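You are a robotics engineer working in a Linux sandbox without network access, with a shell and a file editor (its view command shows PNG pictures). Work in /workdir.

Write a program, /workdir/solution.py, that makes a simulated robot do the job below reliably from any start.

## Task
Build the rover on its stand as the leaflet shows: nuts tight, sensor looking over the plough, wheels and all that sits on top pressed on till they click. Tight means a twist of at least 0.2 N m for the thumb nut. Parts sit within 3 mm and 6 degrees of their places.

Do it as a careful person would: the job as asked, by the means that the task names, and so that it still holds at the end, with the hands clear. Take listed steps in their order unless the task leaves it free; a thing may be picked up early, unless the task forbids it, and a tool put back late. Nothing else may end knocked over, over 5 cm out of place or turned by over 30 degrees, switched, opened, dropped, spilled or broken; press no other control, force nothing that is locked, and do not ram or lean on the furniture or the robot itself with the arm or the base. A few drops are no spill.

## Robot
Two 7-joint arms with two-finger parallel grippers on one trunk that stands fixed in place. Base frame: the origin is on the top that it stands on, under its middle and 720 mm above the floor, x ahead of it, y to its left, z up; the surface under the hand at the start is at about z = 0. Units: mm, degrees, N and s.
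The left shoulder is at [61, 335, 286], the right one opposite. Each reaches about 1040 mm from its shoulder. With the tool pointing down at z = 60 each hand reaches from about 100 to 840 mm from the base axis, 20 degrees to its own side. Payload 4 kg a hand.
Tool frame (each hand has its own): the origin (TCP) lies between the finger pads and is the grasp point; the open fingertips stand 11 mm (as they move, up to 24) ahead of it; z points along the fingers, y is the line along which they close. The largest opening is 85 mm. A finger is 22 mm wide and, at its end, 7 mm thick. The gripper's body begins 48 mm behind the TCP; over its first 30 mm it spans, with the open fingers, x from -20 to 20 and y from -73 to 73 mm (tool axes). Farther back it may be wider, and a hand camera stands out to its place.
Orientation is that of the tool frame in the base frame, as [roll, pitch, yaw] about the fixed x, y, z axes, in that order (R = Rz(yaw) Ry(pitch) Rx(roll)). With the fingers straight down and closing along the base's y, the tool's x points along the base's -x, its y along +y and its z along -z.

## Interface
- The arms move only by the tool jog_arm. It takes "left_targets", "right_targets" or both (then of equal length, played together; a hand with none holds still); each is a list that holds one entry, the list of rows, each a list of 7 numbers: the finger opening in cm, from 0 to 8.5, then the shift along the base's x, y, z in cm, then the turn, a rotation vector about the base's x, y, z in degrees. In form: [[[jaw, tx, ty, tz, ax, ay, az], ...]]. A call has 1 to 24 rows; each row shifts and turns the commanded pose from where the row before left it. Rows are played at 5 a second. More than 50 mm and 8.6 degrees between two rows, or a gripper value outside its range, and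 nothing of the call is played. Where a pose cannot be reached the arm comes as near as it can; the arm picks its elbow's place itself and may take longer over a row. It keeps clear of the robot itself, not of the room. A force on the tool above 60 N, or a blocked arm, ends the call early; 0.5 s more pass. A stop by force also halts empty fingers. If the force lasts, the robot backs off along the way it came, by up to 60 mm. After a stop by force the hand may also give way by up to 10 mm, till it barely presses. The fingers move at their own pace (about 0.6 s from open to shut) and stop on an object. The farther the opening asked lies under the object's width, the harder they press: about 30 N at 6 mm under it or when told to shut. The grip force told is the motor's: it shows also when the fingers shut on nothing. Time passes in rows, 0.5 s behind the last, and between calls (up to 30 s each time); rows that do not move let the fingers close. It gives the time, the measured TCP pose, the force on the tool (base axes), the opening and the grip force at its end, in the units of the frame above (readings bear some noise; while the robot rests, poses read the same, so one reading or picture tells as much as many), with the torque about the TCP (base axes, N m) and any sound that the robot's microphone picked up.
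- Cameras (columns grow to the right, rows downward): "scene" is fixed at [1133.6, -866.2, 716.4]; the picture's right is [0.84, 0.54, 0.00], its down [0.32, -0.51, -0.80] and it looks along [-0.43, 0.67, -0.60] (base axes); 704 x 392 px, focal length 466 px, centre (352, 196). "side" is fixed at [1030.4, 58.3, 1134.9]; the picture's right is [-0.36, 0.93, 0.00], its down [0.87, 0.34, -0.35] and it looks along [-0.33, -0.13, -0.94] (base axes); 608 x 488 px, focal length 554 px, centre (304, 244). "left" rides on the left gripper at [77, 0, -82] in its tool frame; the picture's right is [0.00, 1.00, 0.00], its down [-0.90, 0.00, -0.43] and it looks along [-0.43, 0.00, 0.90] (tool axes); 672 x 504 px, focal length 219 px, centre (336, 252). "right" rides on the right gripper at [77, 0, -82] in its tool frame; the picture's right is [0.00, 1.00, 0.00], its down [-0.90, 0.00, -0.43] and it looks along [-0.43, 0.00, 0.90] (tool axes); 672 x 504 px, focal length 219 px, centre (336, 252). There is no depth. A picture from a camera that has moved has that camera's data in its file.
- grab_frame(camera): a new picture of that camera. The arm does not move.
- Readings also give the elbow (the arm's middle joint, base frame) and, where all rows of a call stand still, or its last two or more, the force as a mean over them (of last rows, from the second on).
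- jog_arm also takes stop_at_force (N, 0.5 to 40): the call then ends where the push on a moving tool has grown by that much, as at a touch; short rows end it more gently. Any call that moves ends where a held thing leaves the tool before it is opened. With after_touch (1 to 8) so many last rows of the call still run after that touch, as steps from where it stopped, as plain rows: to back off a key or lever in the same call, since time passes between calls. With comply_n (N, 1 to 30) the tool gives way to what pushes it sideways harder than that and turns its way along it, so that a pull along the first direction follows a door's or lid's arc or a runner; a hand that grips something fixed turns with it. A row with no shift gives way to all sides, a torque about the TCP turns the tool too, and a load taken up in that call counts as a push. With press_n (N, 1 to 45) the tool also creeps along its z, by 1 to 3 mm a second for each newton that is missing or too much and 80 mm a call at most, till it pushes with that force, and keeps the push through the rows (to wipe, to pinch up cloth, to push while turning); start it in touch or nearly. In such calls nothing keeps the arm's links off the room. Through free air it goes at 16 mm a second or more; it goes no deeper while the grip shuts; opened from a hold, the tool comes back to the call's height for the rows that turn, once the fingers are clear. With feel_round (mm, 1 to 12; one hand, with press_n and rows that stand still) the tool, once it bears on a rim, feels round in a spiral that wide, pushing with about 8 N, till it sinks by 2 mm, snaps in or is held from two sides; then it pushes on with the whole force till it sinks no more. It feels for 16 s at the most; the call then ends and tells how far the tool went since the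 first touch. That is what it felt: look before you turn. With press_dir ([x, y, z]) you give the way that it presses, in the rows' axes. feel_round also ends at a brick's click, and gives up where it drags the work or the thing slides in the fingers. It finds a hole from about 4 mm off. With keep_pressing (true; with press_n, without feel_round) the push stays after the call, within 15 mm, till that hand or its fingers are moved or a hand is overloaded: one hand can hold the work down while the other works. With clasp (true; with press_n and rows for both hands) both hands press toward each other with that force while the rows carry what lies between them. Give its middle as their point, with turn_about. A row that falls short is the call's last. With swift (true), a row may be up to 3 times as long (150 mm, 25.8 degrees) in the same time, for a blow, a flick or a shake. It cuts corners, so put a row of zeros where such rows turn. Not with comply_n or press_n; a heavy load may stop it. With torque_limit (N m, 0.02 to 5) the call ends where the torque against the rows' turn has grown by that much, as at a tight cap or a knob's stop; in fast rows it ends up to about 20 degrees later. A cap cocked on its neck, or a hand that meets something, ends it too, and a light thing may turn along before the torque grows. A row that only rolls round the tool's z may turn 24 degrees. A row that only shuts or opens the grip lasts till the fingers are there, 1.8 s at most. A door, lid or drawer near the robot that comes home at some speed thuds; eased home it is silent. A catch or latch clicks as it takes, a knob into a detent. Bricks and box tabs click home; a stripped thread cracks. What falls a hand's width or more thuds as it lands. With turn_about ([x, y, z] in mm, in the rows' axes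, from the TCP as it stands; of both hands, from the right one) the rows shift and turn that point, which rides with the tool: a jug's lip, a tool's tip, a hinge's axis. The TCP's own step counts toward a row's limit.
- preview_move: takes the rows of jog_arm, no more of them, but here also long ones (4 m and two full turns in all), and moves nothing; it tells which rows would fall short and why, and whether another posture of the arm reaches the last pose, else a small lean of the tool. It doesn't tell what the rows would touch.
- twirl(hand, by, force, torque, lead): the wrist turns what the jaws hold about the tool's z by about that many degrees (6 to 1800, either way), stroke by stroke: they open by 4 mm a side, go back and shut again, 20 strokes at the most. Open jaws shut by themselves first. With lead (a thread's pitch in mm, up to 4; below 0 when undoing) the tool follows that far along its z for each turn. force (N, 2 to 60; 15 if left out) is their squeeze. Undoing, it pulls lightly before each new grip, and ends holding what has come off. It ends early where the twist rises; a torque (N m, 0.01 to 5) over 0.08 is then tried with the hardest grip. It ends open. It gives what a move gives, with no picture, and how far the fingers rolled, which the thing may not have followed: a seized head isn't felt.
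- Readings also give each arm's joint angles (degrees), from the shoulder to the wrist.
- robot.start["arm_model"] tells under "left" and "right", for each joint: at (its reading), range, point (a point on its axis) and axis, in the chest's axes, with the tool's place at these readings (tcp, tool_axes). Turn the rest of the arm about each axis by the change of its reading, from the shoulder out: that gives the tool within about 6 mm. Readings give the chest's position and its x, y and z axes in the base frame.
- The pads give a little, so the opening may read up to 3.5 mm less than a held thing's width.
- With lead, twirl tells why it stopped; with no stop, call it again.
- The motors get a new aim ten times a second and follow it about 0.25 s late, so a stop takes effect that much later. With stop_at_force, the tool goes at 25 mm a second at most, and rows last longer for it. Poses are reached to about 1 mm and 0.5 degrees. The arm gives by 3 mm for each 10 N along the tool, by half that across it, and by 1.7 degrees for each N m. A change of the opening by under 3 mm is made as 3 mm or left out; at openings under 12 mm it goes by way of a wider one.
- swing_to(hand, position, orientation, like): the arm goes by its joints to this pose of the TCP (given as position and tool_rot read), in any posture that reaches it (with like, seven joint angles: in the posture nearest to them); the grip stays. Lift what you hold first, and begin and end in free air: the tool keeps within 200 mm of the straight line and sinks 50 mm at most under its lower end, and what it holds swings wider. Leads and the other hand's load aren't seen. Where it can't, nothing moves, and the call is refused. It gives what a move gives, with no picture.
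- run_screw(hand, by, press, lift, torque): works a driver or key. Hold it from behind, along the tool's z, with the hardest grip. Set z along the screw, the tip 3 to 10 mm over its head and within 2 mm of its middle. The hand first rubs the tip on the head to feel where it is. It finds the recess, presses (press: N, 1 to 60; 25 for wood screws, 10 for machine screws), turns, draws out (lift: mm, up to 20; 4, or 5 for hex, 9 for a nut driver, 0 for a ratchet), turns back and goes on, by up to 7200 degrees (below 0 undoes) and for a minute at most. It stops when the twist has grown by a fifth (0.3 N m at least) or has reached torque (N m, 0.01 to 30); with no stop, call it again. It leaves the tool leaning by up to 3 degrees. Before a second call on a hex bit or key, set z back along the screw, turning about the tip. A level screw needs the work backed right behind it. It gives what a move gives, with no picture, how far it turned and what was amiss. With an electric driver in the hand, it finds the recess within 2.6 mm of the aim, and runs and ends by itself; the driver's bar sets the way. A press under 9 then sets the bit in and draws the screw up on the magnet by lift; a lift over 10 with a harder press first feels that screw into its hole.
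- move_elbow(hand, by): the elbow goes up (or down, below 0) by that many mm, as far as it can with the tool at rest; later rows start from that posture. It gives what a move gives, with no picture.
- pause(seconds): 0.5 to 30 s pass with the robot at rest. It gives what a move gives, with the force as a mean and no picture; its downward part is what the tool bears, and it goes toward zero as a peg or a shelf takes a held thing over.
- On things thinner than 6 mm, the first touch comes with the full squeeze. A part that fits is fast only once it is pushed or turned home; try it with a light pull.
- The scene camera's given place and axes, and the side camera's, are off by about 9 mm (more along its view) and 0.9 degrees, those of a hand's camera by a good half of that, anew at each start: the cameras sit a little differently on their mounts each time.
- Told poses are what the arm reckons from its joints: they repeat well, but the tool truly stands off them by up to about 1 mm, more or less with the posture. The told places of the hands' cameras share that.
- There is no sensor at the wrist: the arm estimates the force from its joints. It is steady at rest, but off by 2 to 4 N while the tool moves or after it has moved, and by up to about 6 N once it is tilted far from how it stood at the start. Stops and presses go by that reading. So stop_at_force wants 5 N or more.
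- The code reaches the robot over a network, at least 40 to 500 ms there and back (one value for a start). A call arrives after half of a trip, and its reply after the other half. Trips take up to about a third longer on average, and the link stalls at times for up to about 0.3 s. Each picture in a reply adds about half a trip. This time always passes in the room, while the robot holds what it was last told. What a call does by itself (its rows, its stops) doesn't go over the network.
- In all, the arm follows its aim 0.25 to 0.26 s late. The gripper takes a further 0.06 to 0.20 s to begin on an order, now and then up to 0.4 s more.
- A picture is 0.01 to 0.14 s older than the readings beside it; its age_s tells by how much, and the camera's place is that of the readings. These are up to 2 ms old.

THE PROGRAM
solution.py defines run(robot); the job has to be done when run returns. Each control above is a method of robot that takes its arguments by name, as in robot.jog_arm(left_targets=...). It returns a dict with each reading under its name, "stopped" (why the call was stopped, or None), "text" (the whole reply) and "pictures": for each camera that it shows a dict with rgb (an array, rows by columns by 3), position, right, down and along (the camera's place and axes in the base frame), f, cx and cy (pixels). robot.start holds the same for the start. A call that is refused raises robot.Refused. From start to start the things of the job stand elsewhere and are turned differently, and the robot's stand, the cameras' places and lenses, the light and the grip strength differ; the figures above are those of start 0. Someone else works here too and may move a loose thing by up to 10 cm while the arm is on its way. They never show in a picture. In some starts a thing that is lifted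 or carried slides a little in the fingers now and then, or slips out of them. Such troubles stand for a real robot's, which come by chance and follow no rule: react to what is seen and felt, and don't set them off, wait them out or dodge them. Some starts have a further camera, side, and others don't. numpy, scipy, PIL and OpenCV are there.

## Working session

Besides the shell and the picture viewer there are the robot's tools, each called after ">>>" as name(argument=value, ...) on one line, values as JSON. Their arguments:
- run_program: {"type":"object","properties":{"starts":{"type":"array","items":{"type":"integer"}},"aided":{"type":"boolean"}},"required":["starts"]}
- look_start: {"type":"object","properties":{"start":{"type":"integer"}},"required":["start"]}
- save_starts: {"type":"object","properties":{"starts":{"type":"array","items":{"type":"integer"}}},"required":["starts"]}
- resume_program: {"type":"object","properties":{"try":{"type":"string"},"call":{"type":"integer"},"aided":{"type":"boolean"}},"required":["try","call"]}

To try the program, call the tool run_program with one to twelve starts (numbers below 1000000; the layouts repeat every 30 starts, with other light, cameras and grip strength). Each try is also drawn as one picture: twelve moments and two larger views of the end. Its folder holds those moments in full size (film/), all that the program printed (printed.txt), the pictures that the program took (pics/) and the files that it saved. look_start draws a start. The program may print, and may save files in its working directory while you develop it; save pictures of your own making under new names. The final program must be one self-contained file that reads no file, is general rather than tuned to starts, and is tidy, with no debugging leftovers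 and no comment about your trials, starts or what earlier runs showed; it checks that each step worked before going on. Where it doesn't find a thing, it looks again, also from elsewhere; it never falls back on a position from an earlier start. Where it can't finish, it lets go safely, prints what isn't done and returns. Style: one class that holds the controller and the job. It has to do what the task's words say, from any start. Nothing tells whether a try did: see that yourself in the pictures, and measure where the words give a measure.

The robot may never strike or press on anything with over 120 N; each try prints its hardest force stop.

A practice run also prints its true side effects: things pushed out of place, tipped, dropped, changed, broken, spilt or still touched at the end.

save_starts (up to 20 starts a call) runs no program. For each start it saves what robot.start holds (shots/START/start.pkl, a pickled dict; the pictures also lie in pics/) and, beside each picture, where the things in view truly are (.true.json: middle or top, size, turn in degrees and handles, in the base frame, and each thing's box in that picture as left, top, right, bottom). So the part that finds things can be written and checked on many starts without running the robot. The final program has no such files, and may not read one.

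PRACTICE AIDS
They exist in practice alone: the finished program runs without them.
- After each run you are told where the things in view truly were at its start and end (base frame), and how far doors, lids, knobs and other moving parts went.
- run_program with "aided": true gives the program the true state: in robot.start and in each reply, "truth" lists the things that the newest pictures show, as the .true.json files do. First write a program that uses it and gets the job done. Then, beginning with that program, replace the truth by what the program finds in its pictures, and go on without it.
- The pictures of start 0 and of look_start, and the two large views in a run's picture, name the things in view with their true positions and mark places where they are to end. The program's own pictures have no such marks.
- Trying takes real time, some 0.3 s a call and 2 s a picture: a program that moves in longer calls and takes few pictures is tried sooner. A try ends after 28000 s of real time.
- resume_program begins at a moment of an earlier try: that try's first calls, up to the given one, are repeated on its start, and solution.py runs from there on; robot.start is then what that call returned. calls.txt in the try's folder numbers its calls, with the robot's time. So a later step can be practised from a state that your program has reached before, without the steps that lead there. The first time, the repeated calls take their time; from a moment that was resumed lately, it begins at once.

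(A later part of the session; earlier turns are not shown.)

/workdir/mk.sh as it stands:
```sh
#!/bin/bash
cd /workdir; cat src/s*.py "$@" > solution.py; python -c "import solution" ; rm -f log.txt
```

```bash
cd /workdir; cat src/s6_job.py
```

```text
# --------------------------------------------------------------------------------------- job

# Where a hand looks from: x, y outward from the chassis, z and yaw.
SURVEY = [(470, 380, 230, 20), (560, 170, 240, 50), (660, 20, 220, 90), (740, 170, 220, 135),
          (640, 340, 240, 170), (480, 400, 230, 110)]
EASIEST_FIRST = ("battery", "deck", "controller", "clamp", "wheel", "mast", "sensor", "motor",
                 "nut", "plough")
SPARE_MOVES, FIRM = 14, 33
MOUNTED = "mounted"


class RoverBuilder:
    """The controller and the job. A step that goes wrong raises RuntimeError."""

    def __init__(self, robot):
        self.robot, self.state = robot, robot.start
        self.hand, self.opening = "right", WIDE
        self.mounts = {hand: np.eye(4) for hand in HANDS}
        self.chassis = self.load = None
        self.fixtures, self.loose, self.built, self.shunned = [], [], [], []
        self.rover = SHAPES["chassis"]
        self.clicked = False

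    # ---- moving

    def call(self, control, **arguments):
        """Runs a control, notes a click or the loss of the load, and gives why it stopped."""
        self.state = getattr(self.robot, control)(**arguments)
        self.clicked |= any(sound in str(self.state.get("heard")) for sound in ("snap", "click"))
        if self.load and self.reading("width") < 0.4 * self.load.width:
            lost, self.load = self.load, None
            lost.thing.pose, lost.thing.lost = self.tool() @ lost.frame, True
            raise RuntimeError(f"the {lost.thing.kind} slipped out of the fingers")
        return self.state["stopped"]

    def reading(self, name, hand=None):
        return np.array(self.state[f"{hand or self.hand}_{name}"], float)

    def tool(self, hand=None):
        roll, pitch, yaw = self.reading("tool_rot", hand)
        return pose(self.reading("position", hand), z=yaw, y=pitch, x=roll)

    def play(self, step, count, **options):
        row = [self.opening / 10, *map(float, step)]
        for done in range(0, count, 24):
            rows = {f"{self.hand}_targets": [[row] * min(24, count - done)]}
            if self.call("jog_arm", **rows, **options):
                break
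        return self.state["stopped"]

    def jog(self, goal, pace=30, **options):
        """Moves the tool in a straight line, by so many mm a row; gives why it stopped early."""
        tool = self.tool()
        shift, turn = goal[:3, 3] - tool[:3, 3], turn_of(goal @ inv(tool))
        count = int(max(norm(shift) / pace, norm(turn) / 5)) + 1
        return self.play(np.r_[shift / 10, turn] / count, count, **options)

    def move(self, goal, **options):
        if self.jog(goal, **options):
            raise RuntimeError(f"the {self.hand} hand met something on its way")

    def ease(self, goal):
        """Moves slowly, feeling for anything in the way; a single touch may be a false reading."""
        if self.jog(goal, pace=4.5, stop_at_force=9):
            self.move(goal, pace=3, stop_at_force=9)

    def settle(self, goal):
        for _ in range(3):
            error = inv(self.tool()) @ goal
            if norm(error[:3, 3]) > 0.25 or norm(turn_of(error)) > 0.4:
                self.move(goal, pace=10)

    def open_to(self, opening, shift=0):
        self.opening = float(min(opening, WIDE))
        self.play(np.r_[self.tool()[:3, 1] * shift / 10, 0, 0, 0], 1)

    def things(self, but=()):
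        every = ([self.chassis] if self.chassis else []) + self.fixtures + self.built + self.loose
        return [t for t in every if not t.lost and all(t is not other for other in but)]

    def raised(self, tool, height):
        """A tool pose lifted to a height at least, and drawn in as far as the arm needs."""
        tool = shifted(tool, max(0, height - tool[2, 3]) * UP)
        wrist = wrist_of(self.hand, tool)
        excess = norm(wrist[:2]) - np.sqrt(723 ** 2 - wrist[2] ** 2)
        return shifted(tool, -max(excess, 0) * unit(wrist * [1, 1, 0]))

    def margins(self, room, joints):
        """By how much hand and load, and then the arm, clear everything in a posture."""
        points, tool = arm_of(self.hand, joints)
        bodies = [(gripper(round(float(self.reading("width")))), tool)]
        if self.load:
            bodies.append((SHAPES[self.load.thing.kind], tool @ self.load.frame))
        gap = min(min(gap_to(shape, carry(inv(frame), room.cloud), 25) - 20,
                      lowest(shape, frame) - 75) for shape, frame in bodies)
        return np.r_[gap, arm_margins(room, self.hand, points)]

    def route_to(self, goal):
        """The lowest swing to a pose that clears everything, or all but does; else None."""
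        room, routes = room_of(self.things([self.load and self.load.thing])), []
        idle = OTHER[self.hand]
        room.arms[idle] = arm_of(idle, self.reading("joint angles", idle))[0]
        now, usual = self.reading("joint angles"), joints_for(self.hand, self.tool())
        granted = np.r_[0, np.minimum(self.margins(room, now)[1:], 0)]
        for height in (0, 120, 150, 180, 220, 270, 330, 400):
            ends = [self.raised(frame, height) for frame in (self.tool(), goal)]
            first, last = (joints_for(self.hand, frame) for frame in ends)
            if last is None:
                continue
            steady = first is not None and usual is not None and max(abs(first - usual)) < 60
            first = now + first - usual if steady else now
            path = np.linspace(first, last, int(max(abs(last - first)) / 3) + 2)
            margin = np.min([self.margins(room, joints) - granted for joints in path])
            routes.append(Record(ends=ends, path=path, cost=round(-margin)))
            if margin >= 0:
                break
        return cheapest(route for route in routes if route.cost < 15)

    def swing(self, route):
        """Rises and swings along a route; where the swing is refused, the tool traces it."""
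        start, goal = route.ends
        if norm(start - self.tool()) > 1:
            self.move(start)
        angles = Rotation.from_matrix(goal[:3, :3]).as_euler("xyz", degrees=True)
        try:
            self.call("swing_to", hand=self.hand, position=goal[:3, 3].tolist(),
                      orientation=angles.tolist(), like=route.path[-1].tolist())
        except self.robot.Refused:
            for joints in route.path[::-5][::-1]:
                self.move(arm_of(self.hand, joints)[1])
        if norm((goal - self.tool()) * [100, 100, 100, 1]) > 15:
            raise RuntimeError(f"the {self.hand} arm fell short in its swing")

    def travel(self, goal):
        """Brings the hand to a pose, or above it as far as the things on the way demand."""
        route = self.route_to(goal)
        if not route:
            self.jog(upright(self.raised(self.tool(), 300), 0.3))
            self.jog(self.raised(upright(self.tool()), 300))
            route = self.route_to(goal)
        if not route:
            raise RuntimeError(f"the {self.hand} hand can't get there")
        self.swing(route)

    def use(self, hand):
        """Goes on with this hand, once the other is out of its way."""
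        if hand != self.hand:
            self.park()
            self.hand = hand

    def park(self):
        self.travel(parking(self.hand))
        if self.opening < WIDE:
            self.open_to(WIDE)

    # ---- looking

    def look(self):
        picture = self.robot.grab_frame(camera=self.hand)["pictures"][self.hand]
        return view_of(picture, self.mounts[self.hand], self.tool(), float(self.reading("width")))

    def look_from(self, spots):
        """Views from those of some places and yaws that the hand reaches, leaning if it must."""
        room, views = room_of(self.things()), []
        for at, yaw in spots:
            outward = unit(np.cross(at - shoulder_of(self.hand), UP))
            for rise, lean in product((0, 60), range(0, 41, 10)):
                tool = turned(pointing_down(at + rise * UP, yaw), lean * outward)
                joints = joints_for(self.hand, tool)
                clear = joints is not None and self.margins(room, joints).min() >= 0
                route = clear and self.route_to(tool)
                if route:
                    self.swing(route)
                    views.append(self.look())
                    break
        return views

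    def survey(self, middle, rise):
        """Each hand's views of its half of the table."""
        views = {}
        for hand in (self.hand, OTHER[self.hand]):
            self.use(hand)
            side = HANDS[hand]
            views[hand] = self.look_from([((x - rise, middle + side * y, z + rise), side * yaw)
                                          for x, y, z, yaw in SURVEY])
        return views

    def take_stock(self):
        """Finds the chassis, calibrates the hand cameras on it and finds all other things."""
        views = [view_of(picture, np.eye(4), self.tool(name), WIDE) if name in HANDS
                 else view_of(picture) for name, picture in self.state["pictures"].items()]
        rough = find_chassis(views)
        self.use(OTHER[self.hand])
        for rise in (0, 25, -15):
            seen = self.survey(0 if rough is None else rough[1, 3], rise)
            rough, views = find_chassis(seen["left"] + seen["right"]), []
            if rough is None:
                continue
            mounts = {hand: mount_error(self.rover, rough, nearest_views(own, rough[:3, 3], 6))
                      for hand, own in seen.items()}
            if all(mount is not None for mount in mounts.values()):
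                break
        else:
            raise RuntimeError("the chassis wasn't found")
        self.mounts = mounts
        views = [altered(v, pose=v.told @ mounts[hand]) for hand in HANDS for v in seen[hand]]
        showing = nearest_views(views, rough[:3, 3], 10)
        self.chassis = best_of(sighting("chassis", rough @ turn, showing, (9, 9, 0, 0, 0, 4))
                               for turn in turns("z", 2))
        views = [without(view, [self.chassis]) for view in views]
        middle = self.chassis.pose[:3, 3]
        self.fixtures = find_leaflet(views, self.chassis)
        views = [without(view, self.fixtures) for view in views]
        space = colour_space(views, middle, (400, 680))
        for kind in EASIEST_FIRST:
            self.loose += search(kind, attitudes(kind), space, views, self.things(),
                                 len(PARTS[kind].seats))
        others = [t for t in self.things() if t.kind != "plough"]
        self.fixtures += search("plough rack", [turns("z", 48)], space, views, others, 1,
                                (5, 5, 0, 0, 0, 6))
        for thing in self.loose:
            if thing.kind in ("motor", "wheel", "mast") and thing.pose[2, 2] > 0.95:
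                heading = np.degrees(np.arctan2(-thing.pose[0, 1], thing.pose[1, 1]))
                self.fixtures.append(altered(thing, kind=f"{thing.kind} rack",
                                             pose=pose(thing.pose[:3, 3] * [1, 1, 0], z=heading)))

    def missing(self, kind):
        return len(PARTS[kind].seats) - sum(thing.kind == kind for thing in self.things())

    def screens(self, *but):
        """The things that are known well enough to tell what they hide."""
        return [t for t in self.things(but) if "rack" not in t.kind]

    def spot(self, kind, frame, views, *but):
        """A sighting of a part near a pose at which it is expected, in a list."""
        showing = [altered(view, screens=self.screens(*but))
                   for view in nearest_views(views, carry(frame, SHAPES[kind].middle))]
        return [sighting(kind, frame, showing, (3, 3, 1.5, 2, 2, 4))] if showing else []

    def review(self, views, middle, reach, trusted):
        """Checks the loose parts within reach of a point, and searches there for missing ones.

        A part that isn't surely seen counts as lost, but marks where to look more closely;
        within the trusted distance a fair sighting will do.
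        """
        for thing in self.loose:
            if not thing.lost and all(abs(middle_of(thing) - middle)[:2] < reach):
                for seen in self.spot(thing.kind, thing.pose, views, thing):
                    thing.pose, thing.lost = levelled(seen.pose), seen.match < FAIR
        views = [without(v, [t for t in self.fixtures if t.kind == "leaflet"]) for v in views]
        for kind in filter(self.missing, EASIEST_FIRST):
            known = self.screens()
            rest = [unexplained(altered(view, screens=known), known, 0.85 if trusted else 0)
                    for view in views]
            space = colour_space(rest, middle, np.add(reach, 80))
            relief = relief_of(space, self.things())
            found = search(kind, attitudes(kind), space, rest, known, self.missing(kind))
            found += [altered(t, match=0.88 * t.match)
                      for t in search_tumbled(kind, space, relief, rest, known)]
            for seat in self.free_seats(kind):
                found += [t for t in self.spot(kind, self.chassis.pose @ seat, rest)
                          if t.match > SURE]
            for thing in likeliest(found, [])[:self.missing(kind)]:
                near = norm((middle_of(thing) - middle)[:2]) < trusted
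                self.loose.append(altered(thing, studied=near,
                                          lost=thing.match < (FAIR if near else CERTAIN)))
        self.loose = [t for t in self.loose if not t.lost or self.missing(t.kind)]

    def look_around(self, point, height):
        """Views of a place from all sides."""
        if norm((point - shoulder_of(self.hand))[:2]) > 650:
            self.use("left" if point[1] > 0 else "right")
        self.open_to(WIDE)
        yaws = HANDS[self.hand] * np.array([35, 120, 205, 290])
        places = [carry(pointing_down((*point[:2], height), yaw), (50, 0, 0)) for yaw in yaws]
        return self.look_from(zip(np.maximum(places, [380, -np.inf, 0]), yaws))

    def recover_missing(self, kind):
        """Looks for missing parts where they were last or seem to be, and all over the table."""
        middle, visited = self.chassis.pose[:3, 3], []
        for rise in (None, 0, 30):
            if rise is not None and self.missing(kind):
                seen = self.survey(middle[1], rise)
                self.review(seen["left"] + seen["right"], middle, (330, 600), 0)
            for _ in range(3):
                hints = [middle_of(t) * [1, 1, 0] for t in self.loose if t.lost and t.kind == kind]
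                for hint in [h for h in hints if all(norm(h - v) > 60 for v in visited)][-1:]:
                    visited.append(hint)
                    self.review(self.look_around(hint, 140), hint, (150, 150), 70)
        self.loose = [t for t in self.loose if not t.lost or t.kind != kind]

    def measure_load(self, view):
        """Finds how the load sits in the fingers, also where it has slid."""
        load, tool = self.load, self.tool()
        kind, frame = load.thing.kind, tool @ load.frame
< truncated lines 296-422 >
...e") - idle
            if self.clicked or -force @ way > FIRM or self.shortfall(way) < -5:
                break
            aside = (start - tool)[:3, 3] + 0.15 * force
            step = np.r_[(aside + (2.5 - aside @ way) * way) / 10, turn_of(start @ inv(tool))]
            self.play(step, 1)
            sent += step
        forward = self.chassis.pose[:3, 0]
        for axis in (forward, np.cross(forward, way)):
            for angle, count in () if self.clicked else ((0.8, 2), (-0.8, 4), (0.8, 2)):
                self.play(np.r_[0, 0, 0, angle * axis], count)
        self.play((np.r_[(self.tool() - start)[:3, 3] / 10, 0, 0, 0] - sent) / 5, 5)

    def line_up(self, plan, way):
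        """Brings the load before its seat and measures both there."""
        tool = self.tool_for(self.measure_seat(plan.goal))
        twist, room = norm(turn_of(self.load.frame @ plan.grip.frame)), self.room(plan.thing)
        if twist > 45 or twist > 5 and not access(room, self.hand, tool, plan.grip.width):
            raise RuntimeError(f"the {plan.thing.kind} sits badly in the fingers")
        entry = shifted(tool, -(PARTS[plan.thing.kind].entry + 5) * way)
        self.move(shifted(entry, max(0, min(40, self.tool()[2, 3] - entry[2, 3])) * UP))
        self.ease(entry)
        self.measure_seat(plan.goal)

    def insert(self, plan):
        """Brings the load into its seat and presses it home; gives whether it is home.

        If not, it has at least gone in so far that it stays there. A part that swivels is only
        stood there when it is askew or the hand leans.
        """
        traits, self.clicked = PARTS[plan.thing.kind], False
        way = (self.chassis.pose @ plan.seat)[:3, :3] @ traits.way
        ahead = -(traits.entry + 5) * way
        self.travel(self.tool_for(shifted(plan.goal, ahead + 40 * UP)))
        for attempt in range(3):
            self.line_up(plan, way)
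            loosely = traits.swivels and (plan.askew or lean_of(self.tool()) > 20)
            beyond, enough = (-6, 8) if loosely else (2, 3 if traits.clicks else 1.5)
            idle = self.feed_in(way, beyond)
            if not self.clicked and (attempt or self.shortfall(way) > enough):
                self.play(np.zeros(6), 6, press_n=12, press_dir=way.tolist(), feel_round=3)
            entered = self.shortfall(way) < 0.7 * traits.entry
            if traits.clicks and entered and not self.clicked and not loosely:
                self.push_home(way, idle)
            if traits.clicks and self.clicked:
                return True
            error = norm((self.measure_seat(plan.goal) - self.load.thing.pose)[:3, 3])
            if not traits.clicks and error < 3 + traits.slack:
                return True
            stays = traits.clicks and way[2] < -0.9 and error < 0.7 * traits.entry
            if stays and (attempt or loosely):
                return self.clicked
            self.jog(shifted(self.tool(), -2 * way), pace=1)
            if traits.clicks and self.clicked:
                return True
            self.move(shifted(self.tool(), ahead), pace=8)
        raise RuntimeError(f"the {plan.thing.kind} doesn't go into its seat")

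    def tighten(self, stud):
        """Runs the nut down its stud till the twist shows that it is tight."""
        self.open_to(38)
        self.settle(shifted(upright(self.tool()), (stud - self.tool()[:3, 3]) * [1, 1, 0]))
        for _ in range(6):
            stopped = self.call("twirl", hand=self.hand, by=720, force=20, torque=0.35, lead=1)
            if "torque asked" in str(stopped):
                return
        raise RuntimeError("the nut doesn't get tight")

    def mount(self, plan):
        """Seats the load, lets go of it and checks it."""
        thing, home = plan.thing, self.insert(plan) and not plan.askew
        goal, thing.pose = self.load.goal, self.tool() @ self.load.frame
        self.load, thing.lost = None, True
        if not home:
            self.let_go(plan.put)
            thing.lost = False
            raise RuntimeError(f"the {thing.kind} needs another grip to be pressed home")
        if thing.kind == "nut":
            self.tighten(goal[:3, 3])
        self.loose = [t for t in self.loose if t is not thing]
        mounted = altered(thing, pose=plan.goal, seat=plan.seat, lost=False,
                          fast=PARTS[thing.kind].clicks or thing.kind == "nut")
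        self.note_built(self.built + [mounted])
        self.let_go(plan.put)
        self.open_to(WIDE)
        self.confirm(mounted, [self.look()])

    def set_down(self, goal, fingers):
        """Puts the load down."""
        self.travel(self.tool_for(shifted(goal, HOVER * UP)))
        self.measure_load(self.look())
        self.ease(self.tool_for(shifted(goal, 25 * UP)))
        self.ease(self.tool_for(shifted(goal, 6 * UP)))
        self.jog(self.tool_for(shifted(goal, -2 * UP)), pace=2, stop_at_force=5)
        thing = self.load.thing
        thing.pose, thing.lost = goal, min(tilts_from_rests(thing.kind, goal)) > 3
        self.let_go(fingers)

    # ---- choosing

    def free_seats(self, kind):
        return [s for s in PARTS[kind].seats if not any(np.allclose(s, t.seat) for t in self.built)]

    def in_the_way(self, thing, seat):
        """The loose parts that lie where a part has to pass into its seat."""
        traits, goal = PARTS[thing.kind], self.chassis.pose @ seat
        frames = [shifted(goal @ pose(-traits.way * back), up * UP)
                  for back in (0, 10, traits.entry + 5) for up in (0, 20)]
        return [t for t in self.loose
                if t is not thing and not t.lost and crowds(t, thing.kind, frames, 4)]

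    def room(self, *but):
        return room_of(self.things(but), self.shunned)

    def plan_mount(self, thing, room, limit=DEAREST):
        """The cheapest move into a free seat, or None.

        A part that swivels may first be stood there askew.
        """
        best, swivels = None, PARTS[thing.kind].swivels
        for seat in self.free_seats(thing.kind):
            if any(t is other for t in self.in_the_way(thing, seat) for other in room.things):
                continue
            for turn in [UPRIGHT] + swivels:
                extra = 0 if turn is UPRIGHT else 12
                plan = plan_move(room, thing, self.chassis.pose @ seat @ turn,
                                 0.6 if thing.kind == "nut" else 8, limit - extra)
                if plan:
                    limit = plan.cost + extra
                    best = altered(plan, seat=seat, cost=limit, askew=extra > 0)
        return best

    def free_spots(self, thing):
        """Bare places on the table with room for a part, the handiest first."""
        cloud, spots = self.room(thing).cloud[::3, :2], []
        rover = inv(self.chassis.pose)
        for x, y in product(range(420, 761, 20), range(-480, 481, 20)):
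            spot = np.array([x, y + self.chassis.pose[1, 3], 0])
            room = min(norm(cloud - spot[:2], axis=1).min(),
                       max(abs(carry(rover, spot)) - [130, 105, 0])) - SHAPES[thing.kind].radius
            far = max(norm((spot - shoulder_of(hand))[:2]) for hand in HANDS)
            if room > -0.4 * SHAPES[thing.kind].radius:
                spots.append((max(far, 660) + 5 * max(30 - room, 0), spot))
        chosen = []
        for _, spot in sorted(spots, key=lambda pair: pair[0]):
            if len(chosen) < 10 and all(norm(spot - other) > 90 for other in chosen):
                chosen.append(spot)
        return chosen

    def places_at(self, spot, room, kind, attitude):
        """The poses in which a part can lie at a spot, clear of the things around it."""
        shape = SHAPES[kind]
        frames = [resting(shape, heading @ attitude) for heading in turns("z", 8)]
        frames = [shifted(f, (spot - carry(f, shape.middle)) * [1, 1, 0]) for f in frames]
        return [f for f in frames if gap_to(shape, carry(inv(f), room.cloud)) > 12]

    def plan_chain(self, thing, attitudes, spot, room, limit):
        """The first of the moves that take a part through some attitudes at a spot, or None."""
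        if attitudes[0] is MOUNTED:
            return self.plan_mount(thing, room, limit)
        best = None
        for goal in self.places_at(spot, room, thing.kind, attitudes[0]):
            plan = plan_move(room, thing, goal, limit=limit)
            if plan and attitudes[1:]:
                then = self.plan_chain(altered(thing, pose=goal), attitudes[1:], spot, room,
                                       limit - plan.cost)
                plan = then and altered(plan, cost=plan.cost + then.cost)
            if plan:
                best, limit = plan, plan.cost
        return best

    def plan_relay(self, thing, *attitudes, limit=DEAREST):
        """A move to a free spot, into the first attitude, from where the others can follow."""
        room, best = self.room(thing), None
        for count, spot in enumerate(self.free_spots(thing) if grippable(room, thing) else ()):
            best = self.plan_chain(thing, attitudes, spot, room, best.cost if best else limit) or best
            if best and best.cost < 16 + 8 * count:
                break
        return best

    def helpful_moves(self, thing):
        """Tries moves that clear the way for a part, turn it the right way up or draw it out."""
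        blocking = min((self.in_the_way(thing, s) for s in self.free_seats(thing.kind)), key=len)
        near = [t for t in self.loose if t is not thing and not t.lost
                and min(norm(middle_of(t) - middle_of(by)) for by in (thing, self.chassis)) < 220]
        free = grippable(self.room(thing), thing)
        blocking += [t for t in near if (self.plan_mount(thing, self.room(thing, t)) if free
                                         else grippable(self.room(thing, t), thing))]
        traits, tilts = PARTS[thing.kind], tilts_from_rests(thing.kind, thing.pose)
        better = [attitude for rank in range(np.argmin(tilts) + (min(tilts) > 10))
                  for attitude in [traits.rests[rank]] + traits.tipping.get(rank, [])]
        for other in blocking:
            rest = nearest_rest(other)
            yield self.plan_relay(other, rest, MOUNTED) or self.plan_relay(other, rest)
        for attitude in better:
            yield self.plan_relay(thing, attitude)
        for attitude in better + [MOUNTED]:
            yield self.plan_relay(thing, nearest_rest(thing), attitude)
        for other in ([] if free else [thing]) + blocking:
            yield plan_drag(self.room(other), other)
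        yield self.plan_relay(thing, nearest_rest(thing))

    def next_move(self, kind):
        """The move that mounts a part of this kind, or one that makes that possible."""
        parts = [t for t in self.loose if t.kind == kind and not t.lost]
        plan = cheapest(self.plan_mount(thing, self.room(thing)) for thing in parts)
        if not plan or plan.cost > 25:
            limit, rest = plan.cost - 4 if plan else DEAREST, PARTS[kind].rests[0]
            plan = cheapest(self.plan_relay(t, rest, MOUNTED, limit=limit) for t in parts) or plan
        for thing in parts:
            plan = plan or next(filter(None, self.helpful_moves(thing)), None)
        if not plan:
            for thing in parts:
                thing.lost = True
            raise RuntimeError(f"no {kind} is within reach" if parts else f"no {kind} was found")
        return plan

    # ---- the steps

    def carry_out(self, plan):
        """Does a move; one that goes wrong is shunned from then on."""
        self.shunned += [plan.thing.pose @ plan.grip.aim, plan.goal @ plan.grip.aim]
        if not plan.grip.width:
            self.drag(plan)
        elif plan.seat is None:
            self.pick(plan)
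            self.set_down(plan.goal, plan.put)
        else:
            self.pick(plan)
            self.mount(plan)
        del self.shunned[-2:]

    def put_away(self):
        """Puts the load back where it came from, or else on a free spot, to be studied anew."""
        load, room = self.load, self.room(self.load.thing)
        homes, load.home = [load.home] if load.home is not None else [], None
        spots = product(PARTS[load.thing.kind].rests, self.free_spots(load.thing))
        for goal in homes + [place for attitude, spot in spots
                             for place in self.places_at(spot, room, load.thing.kind, attitude)]:
            tool = self.tool_for(goal)
            put = lean_of(tool) < STEEPEST and access(room, self.hand, tool, load.width)
            if put and put.cost < 9:
                self.shunned.append(tool)
                self.set_down(goal, put)
                load.thing.lost = True
                return
        self.jog(shifted(self.tool(), -self.tool()[2, 3] * UP), pace=4, stop_at_force=5)
        load.thing.pose, load.thing.lost = self.tool() @ load.frame, True
        self.let_go(Record(opening=load.width + 12, shift=0))

    def complete(self, kind):
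        """Fills all the seats of one kind of part, trying anew after a mishap."""
        for _ in range(len(self.free_seats(kind)) + SPARE_MOVES):
            try:
                if self.load:
                    self.put_away()
                if self.missing(kind):
                    self.recover_missing(kind)
                self.carry_out(self.next_move(kind))
            except (RuntimeError, self.robot.Refused) as mishap:
                print(f"Trying again: {mishap}.")
                with suppress(RuntimeError):
                    self.jog(self.raised(self.tool(), self.tool()[2, 3] + 50), pace=10)
            if not self.free_seats(kind):
                return
        raise RuntimeError(f"the {kind} couldn't be mounted")

    def inspect(self):
        """Looks whether all that shows on the finished rover is still in its seat."""
        views = self.look_around(self.chassis.pose[:3, 3], 230)
        for thing in [t for t in self.built if PARTS[t.kind].clicks]:
            try:
                self.confirm(thing, views)
            except RuntimeError as fault:
                print(f"To be mended: {fault}.")

    def stand_clear(self):
        if self.load:
            self.put_away()
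        self.park()

    def build(self):
        self.take_stock()
        for _ in range(2):
            kinds = [kind for kind in PARTS if self.free_seats(kind)]
            for kind in kinds:
                self.complete(kind)
            if kinds:
                self.inspect()

    def run(self):
        for stage in (self.build, self.stand_clear):
            try:
                stage()
            except (RuntimeError, self.robot.Refused) as trouble:
                print(f"Stopped: {trouble}.")
        left = [f"{len(self.free_seats(kind))} x {kind}" for kind in PARTS if self.free_seats(kind)]
        print(f"Not mounted: {', '.join(left)}." if left else "The rover is built.")


def run(robot):
    RoverBuilder(robot).run()
```

```bash
cd /workdir; sed -n 292,425p src/s6_job.py
```

```text
    def measure_load(self, view):
        """Finds how the load sits in the fingers, also where it has slid."""
        load, tool = self.load, self.tool()
        kind, frame = load.thing.kind, tool @ load.frame
        seen = sighting(kind, frame, [view], (4, 1, 0.7, 0.7, 2, 0.7), axes=tool)
        slid = sighting(kind, frame, [view], (9, 1, 9, 1, 14, 1), axes=tool,
                        reaches=(16, 6, 2.5, 2, 1.5))
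        if slid.match > seen.match + 0.08:
            seen = slid
        load.frame, load.thing.pose = inv(tool) @ seen.pose, seen.pose

    def measure_seat(self, goal):
        """Where a pose on the chassis lies for this hand, by one picture of load and rover."""
        view = self.look()
        self.measure_load(altered(view, screens=[self.chassis] + self.built))
        frame, share = fit(self.rover, self.chassis.pose, [without(view, [self.load.thing], 2)],
                           (3, 3, 2, 0.5, 0.5, 1.2), (7, 2.5, 2, 1.5))
        self.load.goal = frame @ inv(self.chassis.pose) @ goal if share > DOUBTFUL else goal
        return self.load.goal

    def is_seated(self, thing, views):
        """Whether the views show a mounted part in its seat; a fast one can't be a little off."""
        frame, _ = fit(self.rover, self.chassis.pose, views, (4, 4, 3, 1.5, 1, 1.5))
        change = frame @ inv(self.chassis.pose)
        screens = [altered(t, pose=change @ t.pose) for t in self.screens(thing)]
        views = [altered(view, screens=screens) for view in views]
        wanted, scope = altered(thing, pose=change @ thing.pose), 2.5 if thing.fast else 1
        seen = sighting(thing.kind, wanted.pose, views, (2, 2, 2, 3, 3, 3),
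                        reaches=(4, 2.5, 2, 1.5))
        return (seen.match > (DOUBTFUL if thing.fast else FAIR) and not is_reversed(seen, views)
                and twist_between(thing.kind, seen.pose, wanted.pose) < 6 * scope
                and norm(middle_of(seen) - middle_of(wanted)) < 3 * scope)

    def note_built(self, things):
        self.built = things
        self.rover = shape_of(SHAPES["chassis"].prisms + [
            altered(p, corners=carry(inv(self.chassis.pose) @ thing.pose, p.corners))
            for thing in things for p in SHAPES[thing.kind].prisms], 8)

    def confirm(self, thing, views):
        """Checks a mounted part, in doubt from all sides; one that is amiss counts as lost."""
        if not (self.is_seated(thing, views)
                or self.is_seated(thing, self.look_around(middle_of(thing), 190))):
            self.note_built([t for t in self.built if t is not thing])
            self.loose.append(altered(thing, lost=True))
            raise RuntimeError(f"the {thing.kind} doesn't sit in its place")

    # ---- handling

    def approach(self, plan):
        """Looks at a part from close by and brings the fingers over it; gives the tool's aim."""
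        thing = plan.thing
        self.use(plan.hand)
        hover = thing.pose @ plan.grip.aim @ pose(-HOVER * UP)
        self.travel(hover)
        self.opening = WIDE
        self.move(hover)
        view = altered(self.look(), screens=self.screens(thing))
        seen = sighting(thing.kind, thing.pose, [view], (4, 4, 0.3, 0.5, 0.5, 5))
        thing.lost = True
        clear = seen.match > (FAIR if thing.studied else SURE) or seen.edges > CERTAIN
        if (not clear or twist_between(thing.kind, seen.pose, thing.pose) > 30
                or not thing.studied and is_reversed(seen, [view])):
            raise RuntimeError(f"the {thing.kind} isn't where it was")
        thing.pose = levelled(seen.pose)
        aim = thing.pose @ plan.grip.aim @ pose((0, plan.take.shift, 0))
        self.opening = float(plan.take.opening)
        self.move(aim @ pose(-(HOVER - 10) * UP))
        return aim

    def pick(self, plan):
        """Grips a part and lifts it."""
        thing, aim = plan.thing, self.approach(plan)
        self.ease(aim)
        self.settle(aim)
        self.open_to(0, -plan.take.shift)
        self.play(np.zeros(6), 1)
        width = float(self.reading("width"))
        if abs(width - plan.grip.width) > 3:
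            self.open_to(max(width + 8, plan.take.opening))
            raise RuntimeError(f"the fingers missed the {thing.kind}")
        thing.lost = False
        self.load = Record(thing=thing, frame=inv(plan.grip.frame), width=width, home=thing.pose)
        self.move(shifted(self.tool(), 25 * UP), pace=8)
        self.move(shifted(self.tool(), (HOVER - 25) * UP))

    def drag(self, plan):
        """Slides a part over the table with the fingertips on its top."""
        shift = (plan.goal - plan.thing.pose)[:3, 3]
        aim = self.approach(plan)
        self.ease(aim @ pose(-7 * UP))
        self.jog(aim @ pose(3 * UP), pace=2, stop_at_force=5)
        self.jog(shifted(self.tool(), shift), pace=4, press_n=7, press_dir=(-UP).tolist())
        plan.thing.pose = plan.goal
        self.move(self.tool() @ pose(-HOVER * UP), pace=15)

    def tool_for(self, frame):
        """The tool pose that puts the load at a pose."""
        return frame @ inv(self.load.frame)

    def let_go(self, fingers):
        self.load = None
        self.open_to(fingers.opening, fingers.shift)
        self.move(self.tool() @ pose(-HOVER * UP), pace=15)

    def shortfall(self, way):
        """How much farther the load has to go along the way into its seat."""
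        gap = (self.load.goal - self.tool() @ self.load.frame)[:3, 3]
        return gap @ way - PARTS[self.load.thing.kind].slack

    def feed_in(self, way, beyond):
        """Moves the load so far beyond its seat, or till it touches; gives the idle force."""
        traits, aim = PARTS[self.load.thing.kind], self.load.goal
        for _ in range(7):
            self.settle(self.tool_for(shifted(aim, -(traits.entry + 5) * way)))
            idle = self.reading("force")
            self.jog(self.tool_for(shifted(aim, beyond * way)), pace=1.5, stop_at_force=6)
            if not traits.ledge or self.shortfall(way) < 5:
                break
            aim = aim @ pose((0, 0.7 * np.sign(self.shortfall(way) - traits.ledge), 0))
        return idle

    def push_home(self, way, idle):
        """Pushes the load straight on, ever harder, till it clicks; then takes the push off.

        The arm bends aside under a push, so each step also undoes the drift and the side force.
        A load that doesn't click under a firm push is rocked a little.
        """
        start, sent = self.tool(), np.zeros(6)
        for _ in range(16):
            tool, force = self.tool(), self.reading("force") - idle
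            if self.clicked or -force @ way > FIRM or self.shortfall(way) < -5:
                break
            aside = (start - tool)[:3, 3] + 0.15 * force
```

```bash
cd /workdir; ./mk.sh dev/wrap.py; cat dev/wrap.py; cat dev/sum.py; du -sh runs; df -h /workdir | tail -1
```

```text
# ======================= development logging (not part of the program)
import pickle, os, sys, time, copy, traceback, resource
np.set_printoptions(precision=1, suppress=True, linewidth=220)
G = Record(n=0, reviews=[], views=[], fits=[], cks=[], b=None, truth=None, t0=time.time())
def dl(A, B):
    D = inv(A) @ B
    return '[' + ' '.join(f'{x:.1f}' for x in D[:3, 3]) + '|' + ' '.join(f'{x:.1f}' for x in turn_of(D)) + ']'
def dw(A, B):
    return '[' + ' '.join(f'{x:.1f}' for x in (B - A)[:3, 3]) + '|' + ' '.join(f'{x:.1f}' for x in turn_of(B @ inv(A))) + ']'
LOG = open('log.txt', 'w')
def log(*a):
    print(*a, file=LOG, flush=True)
class Proxy:
    def __init__(s, r): s.r = r; s.start = r.start; s.Refused = r.Refused; s.hard = ''
    def __getattr__(s, k):
        def f(**kw):
            try: r = getattr(s.r, k)(**kw)
            except s.Refused as e:
                log('   REFUSED', k, kw, e); raise
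            G.n += 1
            if k == 'grab_frame':
                G.truth = r.get('truth'); return r
            h = G.b.hand
            hard = [l for l in r['text'].split('\n') if l.startswith('hardest')]
            if hard and hard[0] != s.hard: s.hard = hard[0]; log('   !!ARM', G.n, k, hard[0])
            if sys._getframe(3).f_code.co_name == 'push_home':
                ld = G.b.load; T = pose(r[h + '_position']); T[:3, :3] = Rotation.from_euler('xyz', r[h + '_tool_rot'], degrees=True).as_matrix()
                log(f'   push #{G.n}', dw(ld.goal, T @ ld.frame), r[h + '_force'], r['stopped'] or '', r.get('heard') or '')
            elif r['stopped'] or r.get('heard') or 'press_n' in kw or k == 'twirl':
                ld = G.b.load; T = pose(r[h + '_position']); T[:3, :3] = Rotation.from_euler('xyz', r[h + '_tool_rot'], degrees=True).as_matrix()
                log(f'   #{G.n} t{r["time_s"]} {k}', {a: v for a, v in kw.items() if a in ('press_n', 'feel_round', 'stop_at_force', 'by')}, 'off', dw(G.goal, T @ ld.frame) if ld and hasattr(G, 'goal') else r[h + '_position'], 'F', r[h + '_force'], 'w', r[h + '_width'], str(r['stopped'])[:48], 'HEARD ' + str(r['heard']) if r.get('heard') else '', r.get('fingers rolled', ''))
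            return r
        return f
_look = RoverBuilder.look
def look(self):
    v = _look(self); v.n = G.n
    G.views.append(dict(n=G.n, hand=self.hand, tool=self.tool(), width=float(self.reading('width')), mount=self.mounts[self.hand], truth=G.truth))
    return v
RoverBuilder.look = look
_fit = fit
def fit(shape, frame, views, freedom, *a, **kw):
    r = _fit(shape, frame, views, freedom, *a, **kw)
    if sys._getframe(1).f_code.co_name in ('measure_seat', 'measure_rover'):
        log(f'     rover #{views[0].n} {r[1]:.2f}', dw(frame, r[0])); G.fits.append(dict(n=views[0].n, kind='chassis', prior=frame, pose=r[0], match=r[1], by='rover', built=copy.deepcopy(G.b.built)))
    return r
_sighting = sighting
def sighting(kind, frame, views, freedom, **kw):
    r = _sighting(kind, frame, views, freedom, **kw); by = sys._getframe(1).f_code.co_name
    if (len(views) == 1 or by == 'is_seated' and views) and by not in ('search', 'spot', 'sightings', 'is_reversed') and hasattr(views[0], 'n'):
        tr = [np.array(t['centre']) - middle_of(r) for t in G.truth or [] if t['name'].endswith(kind)]
        A = kw.get('axes', np.eye(4))
        m = pose(SHAPES[kind].middle)
        log(f'     {by} #{views[0].n} {kind} {r.match:.2f}', dw(inv(A) @ frame @ m, inv(A) @ r.pose @ m), f'truth{min(tr, key=norm)}' if tr else '')
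        G.fits.append(dict(n=views[0].n, kind=kind, prior=frame, pose=r.pose, match=r.match, by=by, screens=copy.deepcopy(views[0].screens)))
    return r
_next = RoverBuilder.next_move
def next_move(self, kind):
    G.cks.append((G.n, copy.deepcopy({k: v for k, v in vars(self).items() if k not in ('robot', 'state', 'rover')})))
    dump()
    p = _next(self, kind); G.goal = p.goal
    log(f'@{G.n} t{self.state["time_s"]} {kind}: {p.thing.kind} from {p.thing.pose[:3, 3]} to {p.goal[:3, 3]} {p.hand} cost {p.cost:.0f} lean {lean_of(p.thing.pose @ p.grip.aim):.0f}/{lean_of(p.goal @ p.grip.aim):.0f} ' + (f'w{p.grip.width} open {p.take.opening:.0f}/{p.put.opening:.0f} r{np.argmin(tilts_from_rests(p.thing.kind, p.goal))}+{min(tilts_from_rests(p.thing.kind, p.goal)):.0f} {"SEAT" if p.seat is not None else "TABLE"}' if p.grip.width else 'DRAG'))
    return p
RoverBuilder.next_move = next_move
_review = RoverBuilder.review
def review(self, views, middle, reach, trusted):
    G.reviews.append(dict(ns=[v.n for v in views], middle=middle, reach=reach, trusted=trusted, truth=G.truth, b=copy.deepcopy({k: v for k, v in vars(self).items() if k not in ('robot', 'state', 'rover')})))
    old = [(t, t.lost) for t in self.loose]; t0 = time.process_time()
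    _review(self, views, middle, reach, trusted); o = ''
    for t in self.loose:
        if all(t is not u or l != t.lost for u, l in old):
            tr = [np.array(x['centre']) - middle_of(t) for x in G.truth or [] if x['name'].endswith(t.kind)]; tl = tilts_from_rests(t.kind, t.pose)
            o += f' {t.kind}{"?" if t.lost else ""} {t.match:.2f} {middle_of(t).round().astype(int)} r{np.argmin(tl)}+{min(tl):.0f}' + (f' err{min(map(norm, tr)):.0f}' if tr else '')
    G.reviews[-1]['after'] = copy.deepcopy([t for t in self.loose if all(t is not u for u, l in old)])
    log(f'   review #{G.n} R{len(G.reviews) - 1} v{len(views)} {time.process_time() - t0:.0f}s:{o}')
RoverBuilder.review = review
def dump():
    pickle.dump(dict(views=G.views, fits=G.fits, cks=G.cks, reviews=G.reviews), open('log.pkl', 'wb'))
_print = print
def print(*a, **kw):
    if 'file' not in kw: _print('>>>', G.n, *a, file=LOG, flush=True)
    _print(*a, **kw)
def run(robot):
    b = G.b = RoverBuilder(Proxy(robot))
    if robot.start['time_s'] > 0:
        folder, n = open('/workdir/tmp/resume.txt').read().split(); G.n = int(n)
        vars(b).update([c for k, c in pickle.load(open(f'/workdir/runs/{folder}/log.pkl', 'rb'))['cks'] if k == G.n][0])
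        b.rover = shape_of(SHAPES['chassis'].prisms + [altered(p, corners=carry(inv(b.chassis.pose) @ t.pose, p.corners)) for t in b.built for p in SHAPES[t.kind].prisms], 8)
        RoverBuilder.take_stock = lambda self: None
        for t in b.built: t.fast = PARTS[t.kind].clicks or t.kind == 'nut'
    try:
        (globals().get('experiment') or RoverBuilder.run)(b)
    except Exception:
        print(traceback.format_exc())
    dump()
    print('built', len(b.built), 't', b.state['time_s'], 'real', round(time.time() - G.t0), 'cpu', round(time.process_time()), 'MB', resource.getrusage(0).ru_maxrss // 1000)
import sys,glob,re
for d in sorted(glob.glob(f'/workdir/runs/{int(sys.argv[1]):03d}_*'),key=lambda d:int(d.split('start')[1])):
    if len(sys.argv)>2 and d.split('start')[1] not in sys.argv[2:]: continue
    o='== '+d.split('/')[-1]; prev=None
    for l in open(d+'/log.txt'):
        w=l.split()
        if not w: continue
        if l[0]=='@':
            lean=re.search(r'lean (\S+)',l)[1]
            o+=f" | {w[0][1:]}{w[3][:3]}"+{'SEAT':'','TABLE':'>T','DRAG':'>D'}[w[-1]]+('' if max(map(int,lean.split('/')))<16 else ' '+lean)
        elif l.startswith('>>>'): o+='\n  '+l[4:].strip().replace('Trying again: the ','').replace(' out of the fingers','')
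        elif '!!ARM' in l and not re.search(r' 0(\.0)? N',l) : o+='\n   '+l.strip()[:230]+'\n  '
        elif 'REFUSED' in l: o+=' REF'
        elif w[0]=='push': o+='.'+('*' if 'snap' in l else '')
        elif w[0]=='review': o+=' {'+' '.join(w[2:4]+w[5:])+'}'
        elif w[0][0]=='#':
            if 'feel_round' in l: o+=' f'
            elif 'press_n' in l: o+=' P'
            elif 'twirl' in l: o+='t'
            elif "'stop_at_force': 6" not in l and "'stop_at_force': 5" not in l and ' None ' not in l: o+=' STOP'+w[0]
            if 'HEARD' in l: h=l.split('HEARD ')[1].strip(); o+='*' if h=='snap' else f'<{h}>'
        elif w[0]=='measure_load':
            if prev and prev[1]==w[1]:
                if float(w[3])>float(prev[3])+.1: o+=f" slid{w[1]}"
                elif float(prev[3])<.33: o+=f" low{w[1]}"
            prev=w
        elif l[0] not in ' @' or w[0]=='File': o+='\n'+l.rstrip()
    print(o)
2.4G	runs
/dev/vda        252G  4.0G   78G   5% /
```

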